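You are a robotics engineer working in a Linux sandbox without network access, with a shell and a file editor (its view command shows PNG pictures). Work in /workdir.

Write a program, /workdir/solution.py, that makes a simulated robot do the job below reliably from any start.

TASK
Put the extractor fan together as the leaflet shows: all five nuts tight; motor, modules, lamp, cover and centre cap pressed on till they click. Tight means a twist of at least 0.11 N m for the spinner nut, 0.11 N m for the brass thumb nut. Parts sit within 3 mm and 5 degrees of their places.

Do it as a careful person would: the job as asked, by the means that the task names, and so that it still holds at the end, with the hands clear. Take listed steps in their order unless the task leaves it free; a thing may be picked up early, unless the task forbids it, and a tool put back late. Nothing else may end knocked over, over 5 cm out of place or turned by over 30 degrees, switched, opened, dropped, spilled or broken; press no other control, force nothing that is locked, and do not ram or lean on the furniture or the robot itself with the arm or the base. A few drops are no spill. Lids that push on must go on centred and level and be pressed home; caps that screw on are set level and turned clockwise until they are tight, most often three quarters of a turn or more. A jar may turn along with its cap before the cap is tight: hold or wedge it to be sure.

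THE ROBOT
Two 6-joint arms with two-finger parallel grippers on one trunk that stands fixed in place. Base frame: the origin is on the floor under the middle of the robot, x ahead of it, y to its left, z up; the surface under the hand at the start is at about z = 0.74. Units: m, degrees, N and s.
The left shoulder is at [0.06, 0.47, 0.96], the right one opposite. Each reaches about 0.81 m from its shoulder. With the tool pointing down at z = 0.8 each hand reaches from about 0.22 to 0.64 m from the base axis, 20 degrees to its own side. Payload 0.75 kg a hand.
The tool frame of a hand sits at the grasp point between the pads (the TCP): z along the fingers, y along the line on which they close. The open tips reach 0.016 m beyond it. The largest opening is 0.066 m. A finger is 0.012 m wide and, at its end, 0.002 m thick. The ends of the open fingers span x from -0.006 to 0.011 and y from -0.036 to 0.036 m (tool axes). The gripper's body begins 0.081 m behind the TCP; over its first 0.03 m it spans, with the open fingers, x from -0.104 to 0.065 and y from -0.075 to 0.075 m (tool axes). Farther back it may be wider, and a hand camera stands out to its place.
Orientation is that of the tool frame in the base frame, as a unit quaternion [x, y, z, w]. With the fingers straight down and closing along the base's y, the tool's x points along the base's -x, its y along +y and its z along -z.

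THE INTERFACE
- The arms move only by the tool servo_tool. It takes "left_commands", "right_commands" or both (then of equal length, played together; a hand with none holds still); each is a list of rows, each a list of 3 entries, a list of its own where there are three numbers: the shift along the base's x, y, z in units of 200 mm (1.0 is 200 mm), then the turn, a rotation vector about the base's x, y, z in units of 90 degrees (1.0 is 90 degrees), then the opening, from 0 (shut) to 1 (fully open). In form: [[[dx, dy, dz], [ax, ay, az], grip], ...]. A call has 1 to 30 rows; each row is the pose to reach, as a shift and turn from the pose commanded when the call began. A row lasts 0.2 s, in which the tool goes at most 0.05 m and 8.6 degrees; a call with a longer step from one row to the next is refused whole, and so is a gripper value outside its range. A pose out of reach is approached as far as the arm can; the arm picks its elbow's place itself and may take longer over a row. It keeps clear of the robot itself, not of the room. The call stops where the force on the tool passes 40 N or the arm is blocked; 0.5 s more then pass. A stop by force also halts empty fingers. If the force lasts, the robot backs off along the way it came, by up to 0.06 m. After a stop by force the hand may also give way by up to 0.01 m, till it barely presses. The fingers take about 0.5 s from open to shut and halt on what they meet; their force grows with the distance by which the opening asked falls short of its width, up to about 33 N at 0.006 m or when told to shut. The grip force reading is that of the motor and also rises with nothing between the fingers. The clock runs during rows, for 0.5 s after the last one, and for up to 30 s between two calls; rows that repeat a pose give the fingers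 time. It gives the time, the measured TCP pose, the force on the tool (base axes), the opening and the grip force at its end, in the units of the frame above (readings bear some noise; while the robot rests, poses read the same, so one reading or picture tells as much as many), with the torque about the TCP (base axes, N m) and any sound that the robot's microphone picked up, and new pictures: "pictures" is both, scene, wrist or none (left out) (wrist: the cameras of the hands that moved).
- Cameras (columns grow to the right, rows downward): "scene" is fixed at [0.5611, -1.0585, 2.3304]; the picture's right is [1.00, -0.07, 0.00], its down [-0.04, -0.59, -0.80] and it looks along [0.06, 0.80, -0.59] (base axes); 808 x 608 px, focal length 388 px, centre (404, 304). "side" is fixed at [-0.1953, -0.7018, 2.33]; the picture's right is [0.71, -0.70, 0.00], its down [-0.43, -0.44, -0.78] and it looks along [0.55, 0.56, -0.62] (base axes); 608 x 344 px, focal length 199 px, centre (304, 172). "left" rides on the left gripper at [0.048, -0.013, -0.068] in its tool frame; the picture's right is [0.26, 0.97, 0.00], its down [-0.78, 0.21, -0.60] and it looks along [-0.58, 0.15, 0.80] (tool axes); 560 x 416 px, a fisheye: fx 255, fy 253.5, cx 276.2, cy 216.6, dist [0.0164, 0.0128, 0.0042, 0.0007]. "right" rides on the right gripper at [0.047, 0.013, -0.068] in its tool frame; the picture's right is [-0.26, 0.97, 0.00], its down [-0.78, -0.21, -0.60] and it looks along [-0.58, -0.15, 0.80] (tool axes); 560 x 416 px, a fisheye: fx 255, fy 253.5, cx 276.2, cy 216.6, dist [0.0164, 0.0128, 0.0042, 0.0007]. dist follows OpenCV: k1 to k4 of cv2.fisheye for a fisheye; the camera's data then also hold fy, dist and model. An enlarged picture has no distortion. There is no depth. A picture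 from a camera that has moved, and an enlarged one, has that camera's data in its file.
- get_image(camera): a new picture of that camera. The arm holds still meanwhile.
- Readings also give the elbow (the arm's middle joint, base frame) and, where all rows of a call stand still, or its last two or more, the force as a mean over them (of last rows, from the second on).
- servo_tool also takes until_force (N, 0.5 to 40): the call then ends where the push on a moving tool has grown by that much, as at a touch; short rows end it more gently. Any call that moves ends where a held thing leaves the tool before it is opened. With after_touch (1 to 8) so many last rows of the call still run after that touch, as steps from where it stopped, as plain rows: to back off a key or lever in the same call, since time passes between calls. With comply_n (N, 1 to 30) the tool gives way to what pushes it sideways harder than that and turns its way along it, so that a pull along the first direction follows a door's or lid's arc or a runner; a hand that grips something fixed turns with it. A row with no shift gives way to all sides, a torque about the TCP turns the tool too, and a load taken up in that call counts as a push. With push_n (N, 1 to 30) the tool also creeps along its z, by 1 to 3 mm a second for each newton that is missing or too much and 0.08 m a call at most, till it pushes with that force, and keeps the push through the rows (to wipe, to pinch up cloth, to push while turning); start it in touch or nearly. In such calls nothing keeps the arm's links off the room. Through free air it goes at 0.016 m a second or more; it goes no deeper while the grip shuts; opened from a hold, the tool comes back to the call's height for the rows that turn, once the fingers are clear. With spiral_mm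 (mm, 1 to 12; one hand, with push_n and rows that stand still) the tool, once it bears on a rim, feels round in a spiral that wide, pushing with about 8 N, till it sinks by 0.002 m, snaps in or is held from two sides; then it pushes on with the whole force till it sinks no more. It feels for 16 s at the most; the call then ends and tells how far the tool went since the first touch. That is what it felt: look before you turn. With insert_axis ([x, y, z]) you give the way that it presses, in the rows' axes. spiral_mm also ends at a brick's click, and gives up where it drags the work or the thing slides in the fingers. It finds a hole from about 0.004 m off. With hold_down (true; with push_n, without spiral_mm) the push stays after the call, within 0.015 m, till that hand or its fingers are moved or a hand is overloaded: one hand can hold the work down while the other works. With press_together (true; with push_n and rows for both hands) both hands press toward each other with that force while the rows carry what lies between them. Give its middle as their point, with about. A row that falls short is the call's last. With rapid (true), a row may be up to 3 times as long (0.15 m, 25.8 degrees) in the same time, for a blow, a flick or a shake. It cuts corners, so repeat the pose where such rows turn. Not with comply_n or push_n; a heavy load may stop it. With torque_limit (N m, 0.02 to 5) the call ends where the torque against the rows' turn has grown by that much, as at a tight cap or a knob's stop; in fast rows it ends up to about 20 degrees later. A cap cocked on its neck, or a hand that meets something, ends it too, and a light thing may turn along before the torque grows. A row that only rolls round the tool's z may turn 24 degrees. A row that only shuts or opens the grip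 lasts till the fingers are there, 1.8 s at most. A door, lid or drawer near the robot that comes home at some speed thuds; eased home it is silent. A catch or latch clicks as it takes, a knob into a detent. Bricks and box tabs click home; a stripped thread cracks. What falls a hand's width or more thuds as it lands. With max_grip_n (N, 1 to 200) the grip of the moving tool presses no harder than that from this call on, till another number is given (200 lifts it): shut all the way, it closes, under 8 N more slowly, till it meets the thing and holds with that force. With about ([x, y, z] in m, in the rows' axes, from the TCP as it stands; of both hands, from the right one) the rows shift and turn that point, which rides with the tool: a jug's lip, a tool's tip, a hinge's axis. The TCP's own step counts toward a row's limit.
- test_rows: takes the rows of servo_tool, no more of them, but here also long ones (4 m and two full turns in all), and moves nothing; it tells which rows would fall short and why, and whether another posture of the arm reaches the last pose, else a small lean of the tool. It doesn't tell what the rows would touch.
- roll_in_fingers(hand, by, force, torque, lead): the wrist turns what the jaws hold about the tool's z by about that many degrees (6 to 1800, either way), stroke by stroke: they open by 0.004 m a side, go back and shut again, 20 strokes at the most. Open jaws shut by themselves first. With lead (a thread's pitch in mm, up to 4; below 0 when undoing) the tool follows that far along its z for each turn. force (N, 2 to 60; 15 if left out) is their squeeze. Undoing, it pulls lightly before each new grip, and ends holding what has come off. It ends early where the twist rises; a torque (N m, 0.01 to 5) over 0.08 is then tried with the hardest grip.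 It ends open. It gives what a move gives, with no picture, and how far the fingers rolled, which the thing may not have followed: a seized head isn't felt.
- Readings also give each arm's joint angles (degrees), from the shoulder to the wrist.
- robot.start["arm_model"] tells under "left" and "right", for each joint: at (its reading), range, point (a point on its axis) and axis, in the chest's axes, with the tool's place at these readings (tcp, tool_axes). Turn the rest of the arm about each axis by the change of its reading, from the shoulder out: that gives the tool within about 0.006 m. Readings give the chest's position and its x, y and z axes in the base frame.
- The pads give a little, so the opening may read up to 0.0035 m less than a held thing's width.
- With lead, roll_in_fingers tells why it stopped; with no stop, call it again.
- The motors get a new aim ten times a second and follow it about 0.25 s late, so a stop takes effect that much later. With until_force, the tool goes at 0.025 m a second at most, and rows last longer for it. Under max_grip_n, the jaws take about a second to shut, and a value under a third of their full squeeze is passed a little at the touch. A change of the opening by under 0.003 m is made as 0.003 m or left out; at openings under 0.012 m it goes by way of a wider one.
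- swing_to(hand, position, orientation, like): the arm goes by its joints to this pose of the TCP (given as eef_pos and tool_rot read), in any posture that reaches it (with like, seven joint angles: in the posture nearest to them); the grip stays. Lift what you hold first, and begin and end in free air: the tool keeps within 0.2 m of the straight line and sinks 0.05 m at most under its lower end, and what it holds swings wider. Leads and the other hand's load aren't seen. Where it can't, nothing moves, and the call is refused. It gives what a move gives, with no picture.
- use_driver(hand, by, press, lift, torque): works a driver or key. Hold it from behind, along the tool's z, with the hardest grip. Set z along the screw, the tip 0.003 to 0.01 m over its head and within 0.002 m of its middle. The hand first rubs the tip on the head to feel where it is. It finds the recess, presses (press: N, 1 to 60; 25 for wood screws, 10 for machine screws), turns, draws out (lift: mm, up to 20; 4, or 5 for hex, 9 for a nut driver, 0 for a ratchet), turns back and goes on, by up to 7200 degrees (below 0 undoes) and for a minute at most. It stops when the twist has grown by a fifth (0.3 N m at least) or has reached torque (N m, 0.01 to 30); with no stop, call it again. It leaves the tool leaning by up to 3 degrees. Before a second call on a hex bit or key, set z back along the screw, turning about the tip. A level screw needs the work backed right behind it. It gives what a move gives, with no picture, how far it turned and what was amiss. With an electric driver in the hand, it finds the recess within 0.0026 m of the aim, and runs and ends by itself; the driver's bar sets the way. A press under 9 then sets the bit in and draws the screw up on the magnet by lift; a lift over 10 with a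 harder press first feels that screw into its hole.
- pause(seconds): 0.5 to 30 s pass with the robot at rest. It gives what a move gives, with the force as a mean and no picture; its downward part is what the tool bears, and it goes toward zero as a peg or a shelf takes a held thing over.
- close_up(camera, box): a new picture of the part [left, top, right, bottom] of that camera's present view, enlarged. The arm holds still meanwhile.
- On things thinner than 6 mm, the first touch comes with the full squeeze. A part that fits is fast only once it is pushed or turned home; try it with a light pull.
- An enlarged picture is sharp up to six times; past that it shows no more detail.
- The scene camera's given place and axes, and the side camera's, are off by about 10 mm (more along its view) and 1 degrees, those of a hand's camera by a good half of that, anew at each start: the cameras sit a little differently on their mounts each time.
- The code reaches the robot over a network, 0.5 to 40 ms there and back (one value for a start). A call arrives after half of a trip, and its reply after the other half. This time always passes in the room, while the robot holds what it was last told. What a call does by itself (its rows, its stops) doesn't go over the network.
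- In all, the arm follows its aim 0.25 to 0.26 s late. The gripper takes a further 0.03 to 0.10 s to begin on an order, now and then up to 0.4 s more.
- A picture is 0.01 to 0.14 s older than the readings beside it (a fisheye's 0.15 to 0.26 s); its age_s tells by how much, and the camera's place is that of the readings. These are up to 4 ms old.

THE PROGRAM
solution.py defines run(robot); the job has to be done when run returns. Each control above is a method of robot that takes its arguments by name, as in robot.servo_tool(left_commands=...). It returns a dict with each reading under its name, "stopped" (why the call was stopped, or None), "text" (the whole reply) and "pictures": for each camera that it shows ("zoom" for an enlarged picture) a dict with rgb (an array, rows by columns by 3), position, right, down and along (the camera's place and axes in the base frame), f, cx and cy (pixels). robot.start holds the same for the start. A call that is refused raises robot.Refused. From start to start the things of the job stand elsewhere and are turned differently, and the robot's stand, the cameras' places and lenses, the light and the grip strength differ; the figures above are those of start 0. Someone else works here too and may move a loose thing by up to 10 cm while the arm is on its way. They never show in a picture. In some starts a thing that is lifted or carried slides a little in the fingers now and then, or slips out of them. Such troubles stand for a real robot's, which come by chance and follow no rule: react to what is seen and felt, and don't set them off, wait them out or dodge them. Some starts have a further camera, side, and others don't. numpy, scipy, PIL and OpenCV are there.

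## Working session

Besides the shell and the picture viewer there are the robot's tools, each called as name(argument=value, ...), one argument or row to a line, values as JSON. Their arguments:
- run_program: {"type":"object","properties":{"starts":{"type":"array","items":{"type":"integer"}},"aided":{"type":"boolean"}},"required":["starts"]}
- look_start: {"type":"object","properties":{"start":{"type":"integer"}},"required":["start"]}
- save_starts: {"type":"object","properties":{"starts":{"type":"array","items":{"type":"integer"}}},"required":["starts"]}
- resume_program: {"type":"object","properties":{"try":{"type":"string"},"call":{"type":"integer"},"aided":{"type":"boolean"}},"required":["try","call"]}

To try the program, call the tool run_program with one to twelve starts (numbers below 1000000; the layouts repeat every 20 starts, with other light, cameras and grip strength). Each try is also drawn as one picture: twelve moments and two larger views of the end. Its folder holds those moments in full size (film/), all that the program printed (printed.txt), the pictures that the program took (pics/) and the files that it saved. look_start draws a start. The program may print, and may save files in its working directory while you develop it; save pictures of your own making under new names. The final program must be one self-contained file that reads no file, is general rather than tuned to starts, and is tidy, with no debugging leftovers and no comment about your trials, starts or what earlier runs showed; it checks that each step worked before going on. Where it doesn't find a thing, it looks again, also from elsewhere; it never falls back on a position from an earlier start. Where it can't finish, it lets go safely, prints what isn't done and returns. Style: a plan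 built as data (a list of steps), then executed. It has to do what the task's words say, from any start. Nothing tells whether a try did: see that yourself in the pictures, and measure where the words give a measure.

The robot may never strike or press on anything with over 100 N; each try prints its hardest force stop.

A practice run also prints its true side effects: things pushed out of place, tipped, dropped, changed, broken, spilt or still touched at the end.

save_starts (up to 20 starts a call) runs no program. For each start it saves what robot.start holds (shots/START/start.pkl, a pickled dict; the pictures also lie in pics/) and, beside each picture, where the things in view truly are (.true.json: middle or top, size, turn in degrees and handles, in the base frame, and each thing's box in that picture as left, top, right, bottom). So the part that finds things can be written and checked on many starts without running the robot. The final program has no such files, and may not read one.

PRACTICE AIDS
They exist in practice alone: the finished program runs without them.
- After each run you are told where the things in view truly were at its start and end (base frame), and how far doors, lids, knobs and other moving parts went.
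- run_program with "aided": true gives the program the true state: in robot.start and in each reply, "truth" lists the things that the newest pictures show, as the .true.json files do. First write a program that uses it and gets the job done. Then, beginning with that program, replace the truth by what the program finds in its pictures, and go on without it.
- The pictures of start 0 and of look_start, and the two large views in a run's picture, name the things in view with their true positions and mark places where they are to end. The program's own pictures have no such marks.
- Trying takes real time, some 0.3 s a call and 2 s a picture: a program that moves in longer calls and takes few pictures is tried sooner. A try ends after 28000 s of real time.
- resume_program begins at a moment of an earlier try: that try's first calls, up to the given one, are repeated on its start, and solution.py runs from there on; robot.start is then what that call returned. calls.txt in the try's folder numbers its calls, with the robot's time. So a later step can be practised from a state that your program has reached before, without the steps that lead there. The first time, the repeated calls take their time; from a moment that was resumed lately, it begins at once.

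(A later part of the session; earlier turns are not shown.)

```bash
cd /workdir; cat src/s6_bench.py
```

```text
# ------------------------------------------------------------------------------------- bench

@dataclass(eq=False)
class Part:
    kind: Kind
    pose: np.ndarray = None     # where it was last seen or held
    lost: bool = True
    seat: np.ndarray = None     # its pose in the housing's frame once it has been let go there
    done: bool = False
    mishaps: tuple = ()         # tool poses from which taking it has failed


PART_SURE, PART_SEEN, PART_THERE = 0.56, 0.36, 0.3
CALIBRATION_VIEWS = ((260, 0, 25, 0), (230, 50, 35, -50), (230, -50, 35, 60), (200, 0, 12, 100), (300, 0, 45, -20),
                     (220, 0, 15, -100))


class Bench:
    """The table as the robot knows it, and the looking that keeps this up to date."""

    def __init__(self, robot, kinds):
        self.link = Link(robot)
        self.arms = [Arm(self.link, name) for name in ("left", "right")]
        self.housing = None
        self.leaflet = (ROOM_FOR_LEAFLET, move(z=TABLE))
        self.boards = {}
        self.parts = [Part(kind) for kind in kinds]
        self.decoys = []        # kinds and places at which a close look found nothing

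    def holder(self, part):
        return next((arm for arm in self.arms if arm.load and arm.load[0] is part), None)

    def loose(self):
        return [part for part in self.parts if not part.lost and part.seat is None and not self.holder(part)]

    def front(self):
        """The x up to which the table is known to reach."""
        return min(pose[0, 3] for pose in self.boards.values()) - 170

    def assembly(self, without=None):
        """The shape of the housing with what has been put on it."""
        shape = Shape(HOUSING.spacing)
        shape.add(HOUSING, np.eye(4), edged=True)
        for part in self.parts:
            if part.seat is not None and part is not without:
                shape.add(part.kind.shape, part.seat, edged=part.kind in (GRILLE, COVER))
        return shape

    def things(self, without=None):
        """Shapes and poses of what stands on the table, without a part or the HOUSING."""
        things = [self.leaflet] + [(BOARD, on_table(pose)) for pose in self.boards.values()]
        things += [(part.kind.shape, part.pose) for part in self.loose() if part is not without]
        if self.housing is not None and without is not HOUSING:
            things.append((self.assembly(without), on_table(self.housing)))
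        return things

    def terrain(self, without=None):
        return Terrain(self.things(without))

    def high_terrain(self):
        """The terrain with room for things that may be anywhere."""
        return Terrain(self.things() + [(ROOM_FOR_PARTS, move(z=TABLE))])

    def use(self, arm):
        """Gets the other arm out of the way."""
        park(self.arms[arm is self.arms[0]], self.high_terrain())
        return arm

    def nearest_arm(self, point):
        return min(self.arms, key=lambda arm: length(arm.shoulder[:3, 3] - point))

    def look(self, arm, point, radius, without=None):
        """A view in which the known things, but for one, count as blocking the sight."""
        view = arm.look(point, radius)
        view.screens += [(shape, pose) for shape, pose in self.things(without)
                         if shape not in (BOARD, ROOM_FOR_LEAFLET) and length(pose[:3, 3] - point) < radius + 260]
        if arm.load and arm.load[0] is not without:
            view.screens.append((arm.load[0].kind.shape, arm.tool() @ arm.load[1]))
        return view

    def calibrate(self, side):
        """Measures an arm's errors on its fingers and on the housing; the second arm takes on the first one's frame."""
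        arm, terrain = self.use(self.arms[side]), self.high_terrain()
        fingers = {}
        for bearing, aside in ((0, 0), (25, 70), (-25, -70), (0, 0)):
            centre = np.array([440, aside, TABLE]) if self.housing is None else self.housing[:3, 3]
            go_to_view(arm, terrain, centre + [0, 0, 30], 400, bearing, 20, 0)
            for opening in (24, WIDEST):
                sight = fingers.get(opening) or sight_fingers(arm, opening, 5 if fingers else 16)
                if sight:
                    fingers[opening] = sight
                    calibrate(arm, list(fingers.values()), [])
            arm.set_grip(WIDEST, rest=0)
            sights = self._sight_housing(arm, terrain, centre, list(fingers.values())) if fingers else []
            if len(sights) < 5:
                continue
            housing, misfits = calibrate(arm, list(fingers.values()), sights)
            if (misfits > 25).sum() > 1:
                continue
            if self.housing is not None:
                gap = inverse(self.housing) @ housing
                if length(gap[:3, 3]) < 40 and abs(heading(gap)) < 4 * DEG:
                    housing, _ = calibrate(arm, list(fingers.values()), sights, self.housing)
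            self.housing = housing
            return
        raise Trouble("the housing was not seen well enough")

    @staticmethod
    def _sight_housing(arm, terrain, centre, fingers):
        """Matches the housing from several sides, calibrating along the way."""
        view = arm.look(centre + [0, 0, 30], 250)
        match = search_housing(view, HOUSING, centre, 130)
        if match.score < HOUSING_SEEN - 0.08:
            return []
        sights = [(arm.joints(), in_camera(view, match))]
        for place in CALIBRATION_VIEWS:
            housing, _ = calibrate(arm, fingers, sights)
            go_to_view(arm, terrain, housing[:3, 3] + [0, 0, 30], *place)
            view = arm.look(housing[:3, 3] + [0, 0, 30], 135)
            match = refind_housing(view, HOUSING, housing, 25)
            if match.score < HOUSING_SEEN:
                match = search_housing(view, HOUSING, housing[:3, 3], 95)
            if match.score > HOUSING_SEEN:
                sights.append((arm.joints(), in_camera(view, match)))
        return sights

    def find_leaflet(self):
        """Finds the leaflet's stand; failing that, room is left for it all along the back of the table."""
        arm = self.use(self.arms[0])
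        point = np.array([700, self.housing[1, 3] + 30, TABLE + 100])
        for bearing, roll in ((-45, 45), (-60, 0), (-30, -30)):
            go_to_view(arm, self.high_terrain(), point, 440, bearing, 50, roll)
            view = arm.look(point, 320).without_print()
            match = search_flat(view, LEAFLET, point + [30, 0, 0], 190, np.arange(-20, 21, 4) * DEG)
            if match.score > 0.4:
                self.leaflet = (LEAFLET, on_table(match.pose))
                return

    def find_board(self, side):
        """Finds the board on an arm's side, and takes its mat as the camera's measure of colour."""
        arm = self.use(self.arms[side])
        point = np.array([420, 0.8 * self.housing[1, 3] + 330 * arm.side, TABLE + BOARD_THICKNESS])
        for bearing, slant in ((0, 10), (40, 25), (-40, 25), (90, 15)):
            go_to_view(arm, self.high_terrain(), point, 400, bearing, slant)
            view = arm.look(point, 300)
            match = search_flat(view, BOARD, point, 160, around(45, np.pi))
            if match.score > 0.33:
                self.boards[side] = match.pose
                mat = apply(match.pose, lattice(spread(-120, 120, 8), spread(-120, 120, 8), [BOARD_THICKNESS]))
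                arm.neutral = arm.neutral + np.median(view.sample(view.tones(), mat[view.shows(mat)]), axis=0)
                return
        raise Trouble(f"the {arm.name} board was not found")

    def find_housing(self, arm):
        """Measures the housing again from some way off, wherever it is by now."""
        self.use(arm)
        shape, centre = self.assembly(), self.housing[:3, 3] + [0, 0, 30]
        for distance, bearing, radius in ((240, 0, 150), (330, 35, 240), (330, -35, 240), (420, 0, 320)):
            go_to_view(arm, self.high_terrain(), centre, distance, bearing, 25)
            view = self.look(arm, centre, radius, without=HOUSING)
            match = refind_housing(view, shape, self.housing, 25, (on_table(self.housing), FLAT))
            if match.score < HOUSING_SEEN:
                match = search_housing(view, shape, centre, radius - 55)
            if match.score > HOUSING_SEEN - 0.04:
                self.housing = match.pose
                return
        raise Trouble("the housing was not found again")

    def find_parts(self):
        """Looks at one stretch of the table after another until the lost parts are found."""
        wanted = [part for part in self.parts if part.lost]
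        xs, ys = np.arange(self.front() - 10, 670, 10.0), np.arange(-680, 681, 10.0)
        points = lattice(xs, ys, [TABLE + 15])
        interest = self._interest(points, wanted).astype(np.float32)
        ground, terrain = self.terrain(), self.high_terrain()
        candidates, scores, arm = [], {}, None
        for count in range(22):
            worth = cv2.GaussianBlur(interest.reshape(len(xs), len(ys)), (0, 0), 5, borderType=cv2.BORDER_CONSTANT).ravel()
            point = points[(worth * (np.where(points[:, 1] * arm.side > 0, 1, 0.2) if arm else 1)).argmax()]
            arm = self.use(self.nearest_arm(point))
            arm.grip = WIDEST
            go_to_view(arm, terrain, point, 280, (0, 40, -40)[count % 3] * (count > 7 or len(wanted) < 3), 18)
            view = self.look(arm, point, 155)
            kinds = {part.kind for part in wanted if scores.get(part, 0) < PART_SURE + 0.1}
            zone = ((max(xs[0], point[0] - 230), point[0] + 230), (point[1] - 230, point[1] + 230))
            candidates += spot(view, sorted(kinds, key=lambda kind: kind.name), ground, zone)
            shown = view.shows(points).reshape(len(xs), len(ys)).astype(np.uint8)
            interest *= 1 - 0.9 * cv2.erode(shown, np.ones((5, 5))).ravel()
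            interest *= 1 - 0.5 * np.exp(-np.square(length(points - point) / 50))
            scores = self._assign(wanted, candidates)
            if min(scores.values()) > max(PART_SURE - 0.02 * max(count - 3 - len(wanted) // 2, 0), PART_SEEN):
                break
        for part in wanted:
            part.lost = scores[part] < PART_SEEN

    def _interest(self, points, wanted):
        """How likely it is that a wanted part lies at each point."""
        interest = np.full(len(points), 0.01)
        for part in wanted:
            if part.pose is not None:
                interest += np.exp(-0.5 * np.square(length(points[:, :2] - part.pose[:2, 3]) / 75))
        for board in self.boards.values():
            beyond = (np.abs(apply(inverse(board), points)[:, :2]) - [135, 150]).max(1)
            interest += np.clip((75 - beyond) / 40, 0, 1) * (1 if any(part.pose is None for part in wanted) else 0.03)
        return interest

    def _assign(self, wanted, candidates):
        """Gives each wanted part the best candidate that overlaps nothing surer; returns the scores."""
        def worth(entry):
            kind, middle = entry[0], entry[0].middle(entry[1].pose)
            on_housing = (np.abs(inverse(self.housing) @ np.r_[middle, 1])[:2] < [108, 80]).all()
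            misled = sum(other is kind and length(middle - place) < 15 for other, place in self.decoys)
            return entry[1].score * (0.75 if on_housing else 1) * 0.75 ** misled

        taken = [(part.kind, part.pose) for part in self.loose()]
        scores = dict.fromkeys(wanted, 0.0)
        for kind, match in sorted(candidates, key=worth, reverse=True):
            part = next((part for part in wanted if part.kind is kind and not scores[part]), None)
            apart = all(length((kind.middle(match.pose) - other.middle(pose))[:2]) > 0.85 * (kind.core + other.core)
                        for other, pose in taken)
            if part and apart and worth((kind, match)) >= PART_SEEN:
                scores[part], part.pose = worth((kind, match)), tidied(kind, match.pose)
                taken.append((kind, match.pose))
        return scores

    def measure_loose(self, arm, part):
        """Measures a loose part from close by; it is lost if it is not there."""
        kind, middle = part.kind, part.kind.middle(part.pose)
        view = self.look(arm, middle, kind.radius + 24, without=part)
        match = examine(view, kind, [part.pose[None]] + resting_poses(kind, middle, self.terrain(part)), 15, part.pose)
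        if match.score < PART_THERE:
            part.lost = True
            self.decoys.append((kind, middle))
        else:
            part.pose = tidied(kind, match.pose)

    def view_end(self, part):
        """Looks at a lying part from its nearer end, to tell which end is its top."""
        middle = part.kind.middle(part.pose)
        arm = self.use(self.nearest_arm(middle))
        bearing = np.arctan2(*part.pose[1::-1, 2]) - np.arctan2(*(arm.shoulder[:3, 3] - middle)[1::-1])
        arm.grip = WIDEST
        go_to_view(arm, self.terrain(), middle, 135, wrapped(bearing, np.pi) / DEG, 50)
        self.measure_loose(arm, part)

    def measure_held(self, arm):
        """Measures the part in the fingers, and the housing under it; tells whether the housing was where expected."""
        part, held = arm.load
        kind, tool = part.kind, arm.tool()
        view = self.look(arm, (tool @ held)[:3, 3], max(65, kind.radius + 15), without=HOUSING)
        view.screens.pop()
        poses = tool @ PAD @ turn("y", np.arange(-14, 15, 7) * DEG) @ inverse(PAD) @ held
        offsets = lattice(spread(-8, 8, 0.8), [-0.8, 0, 0.8], spread(-8, 8, 0.8)) @ tool[:3, :3].T
        found = sweep(view, kind.shape, poses, offsets, 0.8, 8, peaks=3, screened=True)
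        matches = [fit([view], kind.shape, pose, 1.5, (pose, [2, 2, 2, 0.03, 0.03, 0.05])) for pose in [tool @ held] + found]
        match = max(matches, key=lambda match: match.score + 0.03 * (match is matches[0]))
        if match.score > 0.3:
            arm.load = (part, inverse(tool) @ match.pose)
        view.screens.append((kind.shape, tool @ arm.load[1]))
        return self._measure_housing(view, None)

    def _measure_housing(self, view, without):
        match = refind_housing(view, self.assembly(without), self.housing, 12, (on_table(self.housing), FLAT))
        if match.score > HOUSING_SEEN - 0.08:
            self.housing = match.pose
        return match.score > HOUSING_SEEN - 0.08

    def measure_seated(self, arm, part, reach):
        """The pose in the housing's frame of a part that is up to reach above its seat, or None if it is not there."""
        kind = part.kind
        view = self.look(arm, kind.middle(self.housing @ part.seat), max(65, kind.radius + 15), without=HOUSING)
        view.screens.append((kind.shape, self.housing @ part.seat))
        if not self._measure_housing(view, part):
            raise Trouble("the housing is not where it was")
        view.screens[-1] = (self.assembly(part), self.housing)
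        poses = self.housing @ part.seat @ turn("z", around(12, 72 * DEG) if kind is IMPELLER else [0])
        found = sweep(view, kind.shape, poses, disc(1, 1, np.arange(-2, reach + 2)), 1.0, 3, peaks=3, screened=True)
        match = max((rate(view, kind, fit([view], kind.shape, pose, 2.0, (pose, [0.2, 0.2, 9, 0.02, 0.02, 1])), False)
                     for pose in [poses[0]] + found), key=lambda match: match.score)
        return inverse(self.housing) @ match.pose if match.score > PART_SEEN else None
```

```bash
cd /workdir; cat src/s4_arm.py src/s5_motion.py
```

```text
# -------------------------------------------------------------------------------------- arms

UPPER_ARM, ELBOW_SET, FOREARM, HAND = 300.0, 60.0, 300.0, 199.8
JOINT_LOW = np.array([-120, -80, 30, -150, 16, -168]) * DEG
JOINT_HIGH = np.array([120, 66, 160, 150, 121, 168]) * DEG
WIDEST = 66.0


def forward(joints):
    """Pose of the tool in the shoulder's frame."""
    waist, shoulder, elbow, forearm, wrist, roll = np.moveaxis(joints, -1, 0)
    return (turn("z", waist) @ turn("y", shoulder) @ move(ELBOW_SET, 0, UPPER_ARM) @ turn("y", elbow)
            @ move(z=FOREARM) @ turn("z", forearm) @ turn("y", wrist) @ turn("z", roll) @ move(z=HAND))


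def backward(pose):
    """Joint angles for a tool pose in the shoulder's frame; out of reach gives a straight elbow."""
    x, y, z = np.moveaxis(pose[..., :3, 3] - HAND * pose[..., :3, 2], -1, 0)
    upper, skew = np.hypot(UPPER_ARM, ELBOW_SET), np.arctan2(ELBOW_SET, UPPER_ARM)
    bend = np.arccos(np.clip((x * x + y * y + z * z - upper ** 2 - FOREARM ** 2) / (2 * upper * FOREARM), -1, 1))
    slant = np.arctan2(np.hypot(x, y), z) - np.arctan2(FOREARM * np.sin(bend), upper + FOREARM * np.cos(bend))
    waist = np.arctan2(y, x)
    hand = turn("y", -slant - bend) @ turn("z", -waist) @ pose
    return np.stack([waist, slant - skew, bend + skew, np.arctan2(hand[..., 1, 2], hand[..., 0, 2]),
                     lean(hand), np.arctan2(hand[..., 2, 1], -hand[..., 2, 0])], -1)


def strain(joints):
    """How awkward a posture is: 0 well inside the joints' ranges, infinite outside them."""
    room = np.minimum(joints - JOINT_LOW, JOINT_HIGH - joints) / DEG
    return np.where(room.min(-1) < 0, np.inf, np.square(np.clip(1 - room / 20, 0, 1)).sum(-1))


class Arm:
    """One arm with its gripper and camera; all poses are true ones, as far as they are calibrated."""

    SAG = np.array([0, -1.2, -0.45, 0, 0, 0]) * DEG
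    PLAY = np.array([0.1, 0.85, 0.45, 0.08, 0.08, 0.08]) * DEG

    def __init__(self, link, name):
        self.link, self.name = link, name
        self.side = 1 if name == "left" else -1
        start = link.readings
        self.shoulder = move(*1000 * np.add(start["arm_model"][name]["point"][1], start["chest position"]))
        picture = start["pictures"][name]
        self.lens = np.array([picture["f"], picture["cx"], picture["cy"]])
        self.frame = np.array(picture["rgb"].shape[1::-1])
        camera = move(*1000 * np.array(picture["position"]))
        axes = np.array([picture["right"], picture["down"], picture["along"]]).T
        camera[:3, :3] = Rotation.from_matrix(axes).as_matrix()
        self.given_mount = inverse(self.read_pose()) @ camera
        self.errors = np.zeros(18)      # joint offsets, error of the shoulder's pose, error of the camera's mount
        self.sag = self.SAG.copy()      # command minus angle of each joint, in the middle of its play
        self.trend = np.zeros(6)        # the way that each joint moved last
        self.aim = self.joints() + self.sag
        self.neutral = np.zeros(3)      # the mats' colour in this camera
        self.grip = WIDEST
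        self.load = None                # the part in the fingers and its pose in the tool frame

    def reading(self, name):
        return self.link.readings[f"{self.name}_{name}"]

    def read_pose(self):
        pose = move(*1000 * np.array(self.reading("eef_pos")))
        pose[:3, :3] = Rotation.from_quat(self.reading("tool_rot")).as_matrix()
        return pose

    def joints(self):
        return backward(inverse(self.shoulder) @ self.read_pose())

    def width(self):
        return 1000 * self.reading("grip_width")

    def push(self):
        """The upward force on the tool, with the joints' friction in it."""
        return self.reading("wrist_force")[2]

    def touch_force(self):
        """The reading that will tell of a touch from below, judged while the hand is still free."""
        return np.clip(self.push(), 3.5, 8.0) + 6.0

    def tool(self, joints=None, errors=None):
        joints = self.joints() if joints is None else joints
        errors = self.errors if errors is None else errors
        return self.shoulder @ from_vector(errors[6:12]) @ forward(joints + errors[:6])

    def mount(self, errors=None):
        return self.given_mount @ from_vector((self.errors if errors is None else errors)[12:])

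    def solve(self, poses):
        return backward(inverse(self.shoulder @ from_vector(self.errors[6:12])) @ poses) - self.errors[:6]

    def straight(self, start, end, step):
        """Joint angles along a straight line of the tool, without its start."""
        twist = to_vector(inverse(start) @ end)
        shares = np.linspace(0, 1, int(max(length(twist[:3]) / step, length(twist[3:]) / (4 * DEG))) + 2)[1:]
        return self.solve(start @ from_vector(shares[:, None] * twist))

    def follow(self, path, rest=2):
        """Drives through joint angles, leading each joint by its sag and its play."""
        aims = []
        for joints, change in zip(path, np.diff(np.r_[[self.joints()], path], axis=0)):
            self.trend = np.where(np.abs(change) > 0.03 * DEG, np.sign(change), self.trend)
            aims.append(joints + self.sag + self.trend * self.PLAY)
        self._send(aims, rest)
        self.sag = np.clip(self.aim - self.joints() - self.trend * self.PLAY, self.SAG - 1.2 * DEG, self.SAG + 1.2 * DEG)

    def nudge(self, wanted, tip):
        """A small shift and turn of a point of the hand, which reverses neither shoulder nor elbow for their wide play."""
        joints = self.joints()
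        here, moved = self.tool(joints) @ tip, self.tool(joints + 1e-5 * np.eye(6)) @ tip
        slope = np.c_[moved[:, :3, 3] - here[:3, 3], to_vector(moved @ inverse(here))[:, 3:]].T / 1e-5
        weight = 1 / np.array([0.1, 0.1, 0.3, 1.5 * DEG, 1.5 * DEG, 0.5 * DEG])
        change = lsq_linear(np.r_[slope * weight[:, None], np.eye(6) / (2 * DEG)], np.r_[wanted * weight, np.zeros(6)],
                            ([-1, 0, 0, -1, -1, -1], 1), method="bvls").x
        trend = np.where(np.abs(change) > 0.03 * DEG, np.sign(change), self.trend)
        play, self.trend = (trend - self.trend) * self.PLAY * [1, 0.5, 0.5, 1, 1, 1], trend
        self._send([self.aim + change + play], 1)

    def bear_down(self, depth, rest=1):
        """Lowers the commanded pose."""
        aim = backward(move(z=-depth) @ forward(self.aim))
        self.trend = np.where(np.abs(aim - self.aim) > 0.3 * DEG, np.sign(aim - self.aim), self.trend)
        self._send([aim], rest)

    def rest_at(self, joints, opening):
        """Commands joint angles with no lead for the play, so that the hand neither pushes nor pulls there."""
        self.grip, self.trend = min(opening, WIDEST), np.zeros(6)
        self._send([joints + self.sag], 1)

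    def roll(self, angle, step=None, torque=None):
        """Turns the last joint to an angle; tells whether it met the torque on the way."""
        rolls = spread(self.aim[5], angle, step)[1:] if step else [angle]
        options = {"torque_limit": torque} if torque else {}
        try:
            self._send([np.r_[self.aim[:5], roll] for roll in rolls], 0, **options)
        except Trouble as trouble:
            if "torque" not in str(trouble):
                raise
            return True
        return False

    def feel_round(self, force, radius):
        """Pushes down and feels round in a spiral for the way in."""
        row = [[0, 0, 0], [0, 0, 0], self.grip / WIDEST]
        self.link.call("servo_tool", **{f"{self.name}_commands": [row] * 3}, push_n=force, spiral_mm=radius,
                       insert_axis=[0, 0, -1])
        self.reset_aim()

    def reset_aim(self):
        """Commands the pose that holds the arm where it is, so that the commanded pose is known again."""
        self.aim, self.trend = self.joints() + self.sag, np.zeros(6)
        pose = self.shoulder @ forward(self.aim)
        self.link.call("swing_to", hand=self.name, position=(pose[:3, 3] / 1000).tolist(),
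                       orientation=Rotation.from_matrix(pose[:3, :3]).as_quat().tolist(), like=self.reading("joint angles"))

    def _send(self, aims, rest, **options):
        steps = []
        for start, end in zip([self.aim] + aims, aims):
            ends = forward(np.array([start, end]))
            twist = to_vector(inverse(ends[0]) @ ends[1])
            only_roll = np.allclose(start[:5], end[:5], rtol=0, atol=1e-9)
            count = int(abs(end[5] - start[5]) / (22 * DEG) if only_roll
                        else max(length(twist[:3]) / 44, length(twist[3:]) / (7.6 * DEG))) + 1
            steps += list(np.linspace(start, end, count + 1)[1:])
        steps += steps[-1:] * rest
        for batch in np.array_split(steps, int(np.ceil(len(steps) / 30))):
            origin, poses = forward(self.aim), forward(batch)
            shifts = (poses[:, :3, 3] - origin[:3, 3]) / 200
            turns = to_vector(poses @ inverse(origin))[:, 3:] / (90 * DEG)
            rows = [[a.tolist(), b.tolist(), self.grip / WIDEST] for a, b in zip(shifts, turns)]
            reply = self.link.call("servo_tool", **{f"{self.name}_commands": rows}, **options)
            self.aim = batch[-1]
            if reply["stopped"] or "out of reach" in reply["text"]:
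                self.reset_aim()
                raise Trouble(f"the {self.name} hand stopped: {reply['stopped'] or 'out of reach'}")

    def set_grip(self, width, rest=2):
        self.grip = float(np.clip(width, 0, WIDEST))
        self._send([self.aim], rest)

    def look(self, point, radius):
        """A view that takes in a ball around a point."""
        tool = self.tool()
        camera = tool @ self.mount()
        x, y, z = (inverse(camera) @ np.r_[point, 1])[:3]
        focal, centre = self.lens[0], self.lens[1:]
        middle = centre + unit([x, y]) * focal * np.arctan2(np.hypot(x, y), z)
        half = np.clip(focal * np.arctan2(radius, length([x, y, z])), 36, 170)
        middle = np.clip(middle, half, self.frame - half)
        reply = self.link.call("close_up", camera=self.name, box=np.r_[middle - half, middle + half].tolist())
        return View(reply["pictures"]["zoom"], camera, [(fingers_shape(round(self.width())), tool)], self.neutral)


class Link:
    """The calls to the robot, with its latest readings."""

    def __init__(self, robot):
        self.robot = robot
        self.readings = dict(robot.start)
        self.clicks = 0

    def call(self, name, **arguments):
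        try:
            reply = getattr(self.robot, name)(**arguments)
        except self.robot.Refused as refusal:
            raise Trouble(f"{name} was refused: {refusal}") from refusal
        self.readings.update({key: value for key, value in reply.items() if key != "pictures"})
        self.clicks += any(sound in str(reply.get("heard")) for sound in ("snap", "click"))
        return reply


# ------------------------------------------------------------------------------ free movement

class Terrain:
    """A height map of the things on the table and of the robot's own deck."""

    CORNER, CELL, CELLS = np.array([100.0, -860.0]), 2.0, (440, 860)

    def __init__(self, things):
        heights = np.full(self.CELLS, TABLE, np.float32)
        heights[:int((DECK_FRONT - self.CORNER[0]) / self.CELL)] = DECK_TOP
        for shape, pose in things:
            points = apply(pose, shape.skin)
            gapless = np.full(self.CELLS, TABLE, np.float32)
            np.maximum.at(gapless, self._cells(points), points[:, 2])
            size = int(np.ceil(shape.spacing / self.CELL)) | 1
            heights = np.maximum(heights, cv2.morphologyEx(gapless, cv2.MORPH_CLOSE, np.ones((size, size))))
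        self.heights = heights
        self.near = cv2.dilate(heights, cv2.getStructuringElement(cv2.MORPH_ELLIPSE, (3, 3)))
        self.far = cv2.dilate(heights, cv2.getStructuringElement(cv2.MORPH_ELLIPSE, (13, 13)))

    def _cells(self, points):
        cells = ((points[..., :2] - self.CORNER) / self.CELL).astype(int)
        return np.clip(cells[..., 0], 0, self.CELLS[0] - 1), np.clip(cells[..., 1], 0, self.CELLS[1] - 1)

    def height(self, points):
        return self.heights[self._cells(points)]

    def level_spots(self, points, radius):
        """Which points have nothing but level table or mat within radius."""
        kernel = cv2.getStructuringElement(cv2.MORPH_ELLIPSE, (int(2 * radius / self.CELL) | 1,) * 2)
        high, low = (filter_(self.heights, kernel)[self._cells(points)] for filter_ in (cv2.dilate, cv2.erode))
        return (high - low < 1.5) & (high < TABLE + BOARD_THICKNESS + 0.6)

    def gap(self, poses, points, wide=False):
        """For each pose, how far its lowest point stays above what is under or close beside it."""
        points = apply(poses, points)
        return (points[..., 2] - (self.far if wide else self.near)[self._cells(points)]).min(-1)

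    def room(self, poses, opening, wide=False):
        """For each tool pose, the gap under the hand."""
        fingers, body = hand_points(round(opening))
        return np.minimum(self.gap(poses, fingers, wide), self.gap(poses, body, True) - 4)


@lru_cache(maxsize=None)
def hand_points(opening):
    """Points on the fingers and on the rest of the hand, in the tool frame."""
    fingers, body = Shape(5.0), Shape(19.0)
    for side in (-1, 1):
        fingers.block(finger_wedge(opening, side))
        body.box((-12, 12), side * (opening / 2 + np.array([12, 26])), (-81, -40))
    body.box((35, 62), (-30, 30), (-81, -66))
    body.box((-100, 62), (-72, 72), (-111, -81))
    wrist = Shape(45.0)
    wrist.box((-85, 70), (-60, 60), (-250, -111))
    return np.unique(fingers.skin.round(1), axis=0), np.unique(np.r_[body.skin, wrist.skin].round(1), axis=0)


def route(arm, goal, terrain, margin=14.0):
    """The lowest way to a tool pose that goes up, across and down clear of the terrain, as joint angles."""
    start = arm.tool()
    for level in min(start[2, 3], goal[2, 3]) + np.arange(0, 320, 12):
        above = [move(z=max(0, level - pose[2, 3])) @ pose for pose in (start, goal)]
        first, last = arm.solve(np.array(above))
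        samples = np.linspace(first, last, int(np.abs(last - first).max() / (1.5 * DEG)) + 2)
        poses = arm.tool(samples)
        gaps = terrain.room(poses, max(arm.grip, arm.width()), wide=True)
        if arm.load:
            part, held = arm.load
            gaps = np.minimum(gaps, terrain.gap(poses @ held, part.kind.hull, wide=True))
        if gaps.min() < margin or np.isinf(strain(last)):
            continue
        pace = np.maximum(length(np.diff(poses[:, :3, 3], axis=0)) / 36,
                          length(to_vector(inverse(poses[:-1]) @ poses[1:])[:, 3:]) / (6.5 * DEG))
        legs = [np.linspace(first, last, int(pace.max() * len(pace)) + 2)[1:]]
        if above[0][2, 3] > start[2, 3] + 1:
            legs.insert(0, np.r_[arm.straight(start, above[0], 22), [first]])
        if above[1][2, 3] > goal[2, 3] + 1:
            legs.append(np.r_[[last], arm.straight(above[1], goal, 22)])
        return np.concatenate(legs)
    return None


def travel(arm, goal, terrain):
    path = route(arm, goal, terrain)
    if path is None:
        raise Trouble(f"the {arm.name} hand has no free way")
    arm.follow(path)


def effort(arm, poses):
    """The cost of going to each of the tool poses: an awkward posture and a long way both count."""
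    joints = arm.solve(poses)
    return strain(joints) + np.abs(joints - arm.joints()) @ [0.2, 0.2, 0.2, 0.2, 0.2, 0.12]


def viewpoints(arm, point, distance, bearings, slants, rolls):
    """Tool poses that show a point clear of the fingers, from the given bearings and slants off the vertical."""
    sight = move(*arm.mount()[:3, 3]) @ turn("y", -15 * DEG) @ turn("x", -4 * DEG * arm.side)
    bearing, slant, roll = lattice(bearings, slants, rolls).T
    eyes = move(*point) @ turn("z", bearing) @ turn("y", slant) @ turn("z", roll - bearing) @ move(z=distance)
    return eyes @ DOWN @ inverse(sight)


def go_to_best(arm, poses, costs, terrain, margin=14.0):
    """Travels to the cheapest of the tool poses that is free and can be reached."""
    costs = costs + effort(arm, poses)
    order = np.argsort(costs)[:np.isfinite(costs).sum()]
    for batch in np.array_split(order, len(order) // 60 + 1):
        for index in batch[terrain.room(poses[batch], max(arm.grip, arm.width()), wide=True) > margin][:4]:
            if route(arm, poses[index], terrain) is not None:
                return travel(arm, poses[index], terrain)
    raise Trouble(f"the {arm.name} hand cannot get there")


def go_to_view(arm, terrain, point, distance, bearing=0.0, slant=20.0, roll=None):
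    """Takes the camera to a distance from a point, near a bearing off the shoulder's, a slant and a roll (degrees)."""
    home = np.arctan2(*(arm.shoulder[:3, 3] - point)[1::-1])
    bearings, slants = np.arange(-45, 46, 15), np.arange(-15, 31, 5)
    rolls = np.arange(-180, 180, 30) if roll is None else roll + np.arange(-45, 46, 15)
    poses = viewpoints(arm, point, distance, home + (bearing + bearings) * DEG, (slant + slants) * DEG,
                       home + np.pi + rolls * DEG)
    costs = np.square(lattice(bearings, slants, 0 * rolls if roll is None else rolls - roll) / [30, 15, 40]).sum(1)
    go_to_best(arm, poses, costs, terrain)


def park(arm, terrain):
    poses = arm.shoulder @ move(220, -30 * arm.side, 30) @ turn("z", np.arange(-90, 91, 30) * DEG) @ DOWN
    if length(arm.tool()[:3, 3] - poses[0, :3, 3]) > 60:
        go_to_best(arm, poses, 0.0, terrain)


# -------------------------------------------------------------------------------- calibration

ERROR_SPREAD = np.r_[[1.5 * DEG] * 6, [4.0] * 3, [0.15 * DEG] * 3, [6.0] * 3, [0.6 * DEG] * 3]


def whitener(match, millimetres, degrees):
    """Scales a match's pose error to units of its spread, allowing for what the pictures cannot tell."""
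    floor = np.diag(np.square([millimetres] * 3 + [degrees * DEG] * 3))
    return np.linalg.cholesky(inverse(inverse(match.information + 1e-4 * np.eye(6)) + floor)).T


def calibrate(arm, finger_sights, housing_sights, housing=None):
    """Fits the arm's errors to matches in its camera's frame. Returns the housing's pose and each sight's misfit."""
    joints = np.array([angles for angles, _ in housing_sights]).reshape(-1, 6)
    matches = finger_sights + [match for _, match in housing_sights]
    seen = inverse(np.array([match.pose for match in matches]))
    scales = np.array([whitener(match, 0.3, 0.3) for match in finger_sights]
                      + [whitener(match, 0.15, 0.06) for _, match in housing_sights])

    def housing_pose(values):
        return move(values[18], values[19], TABLE) @ turn("z", values[20])

    def misfits(values):
        mount = arm.mount(values[:18])
        expected = [inverse(mount)] * len(finger_sights)
        if len(joints):
            expected += list(inverse(arm.tool(joints, values[:18]) @ mount) @ housing_pose(values))
        return (scales @ to_vector(seen @ np.array(expected))[..., None])[..., 0]

    spreads = np.r_[ERROR_SPREAD, (1e3, 1e3, 1e3) if housing is None else (0.5, 0.5, 0.2 * DEG)]
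    if housing is None:
        housing = arm.tool(joints[-1]) @ arm.mount() @ matches[-1].pose if len(joints) else np.eye(4)
    centre = np.r_[np.zeros(18), housing[:2, 3], heading(housing)]
    values = np.r_[arm.errors, centre[18:]]
    for tolerance in (1e3, 1e3, 30, 10, 5, 5):
        misfit = misfits(values)
        weight = 1 / np.sqrt(1 + np.square(length(misfit) / tolerance))[:, None]
        jacobian = np.array([((misfits(values + step) - misfit) * weight).ravel() for step in 1e-5 * np.eye(21)]).T / 1e-5
        values = values - np.linalg.solve(jacobian.T @ jacobian + np.diag(spreads ** -2.0),
                                          jacobian.T @ (misfit * weight).ravel() + (values - centre) / spreads ** 2)
    arm.errors = values[:18]
    return housing_pose(values), length(misfits(values))[len(finger_sights):]


def in_camera(view, match):
    return Match(inverse(view.pose) @ match.pose, match.score, match.information)


def sight_fingers(arm, opening, reach):
    """Where the camera sees its own fingers, or None."""
    arm.set_grip(opening, rest=3)
    tool = arm.tool()
    view = arm.look(tool[:3, 3], 62)
    view.screens = []
    shape = fingers_shape(round(arm.width()))
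    offsets = lattice(*[spread(-reach, reach, 2.0)] * 3)
    poses = [sweep(view, shape, [tool], part, 2.0, 1)[0] for part in np.array_split(offsets, 6)]
    match = max((fit([view], shape, pose, 3.0, (pose, [9, 9, 9] + [0.02] * 3)) for pose in poses), key=lambda m: m.score)
    return in_camera(view, match) if match.score > 0.3 else None


HOUSING_SEEN = 0.48
FLAT = np.array([50, 50, 0.07, 0.0007, 0.0007, 1])


def search_housing(view, shape, centre, radius):
    """Looks for the housing at any heading within radius of a point of the table."""
    found = []
    for x, y, _ in disc(radius, 90.0):
        poses = move(centre[0] + x, centre[1] + y, TABLE) @ turn("z", around(45))
        found += sweep(view, shape, poses, disc(66, 6.0), 6.0, 2, samples=150)
    rough = sorted((fit([view], shape, pose, 8.0) for pose in found), key=lambda match: -match.score)
    poses = [match.pose @ turn("z", angle) for match in rough[:2] for angle in (0, -0.05, 0.05)]
    poses += [rough[0].pose @ move(DUCT_X) @ turn("z", angle) @ move(-DUCT_X) for angle in around(4)[1:]]
    return best_fit([view], shape, poses, 8.0)


def refind_housing(view, shape, pose, radius, prior=None):
    """Fits the housing where it is expected, then within radius of there."""
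    match = fit([view], shape, pose, 4.0, prior)
    if match.score < HOUSING_SEEN + 0.05:
        poses = pose @ turn("z", np.arange(-8, 9, 2) * DEG)
        found = sweep(view, shape, poses, disc(radius, 2.5, (-6, 0, 6)), 2.5, 4, 200, screened=True)
        match = max(match, best_fit([view], shape, found, 5.0, prior), key=lambda found: found.score)
    return jiggle([view], shape, match, 3.5, HOUSING_SEEN, prior)


def search_flat(view, shape, centre, radius, headings):
    """Looks for a large thing that stands flat on the table."""
    poses = move(centre[0], centre[1], TABLE) @ turn("z", headings)
    found = sweep(view, shape, poses, disc(radius, 9.0), 9.0, 6, samples=200, peaks=2)
    return max((fit([view], shape, pose, 14.0, (pose, FLAT)) for pose in found), key=lambda match: match.score)
```

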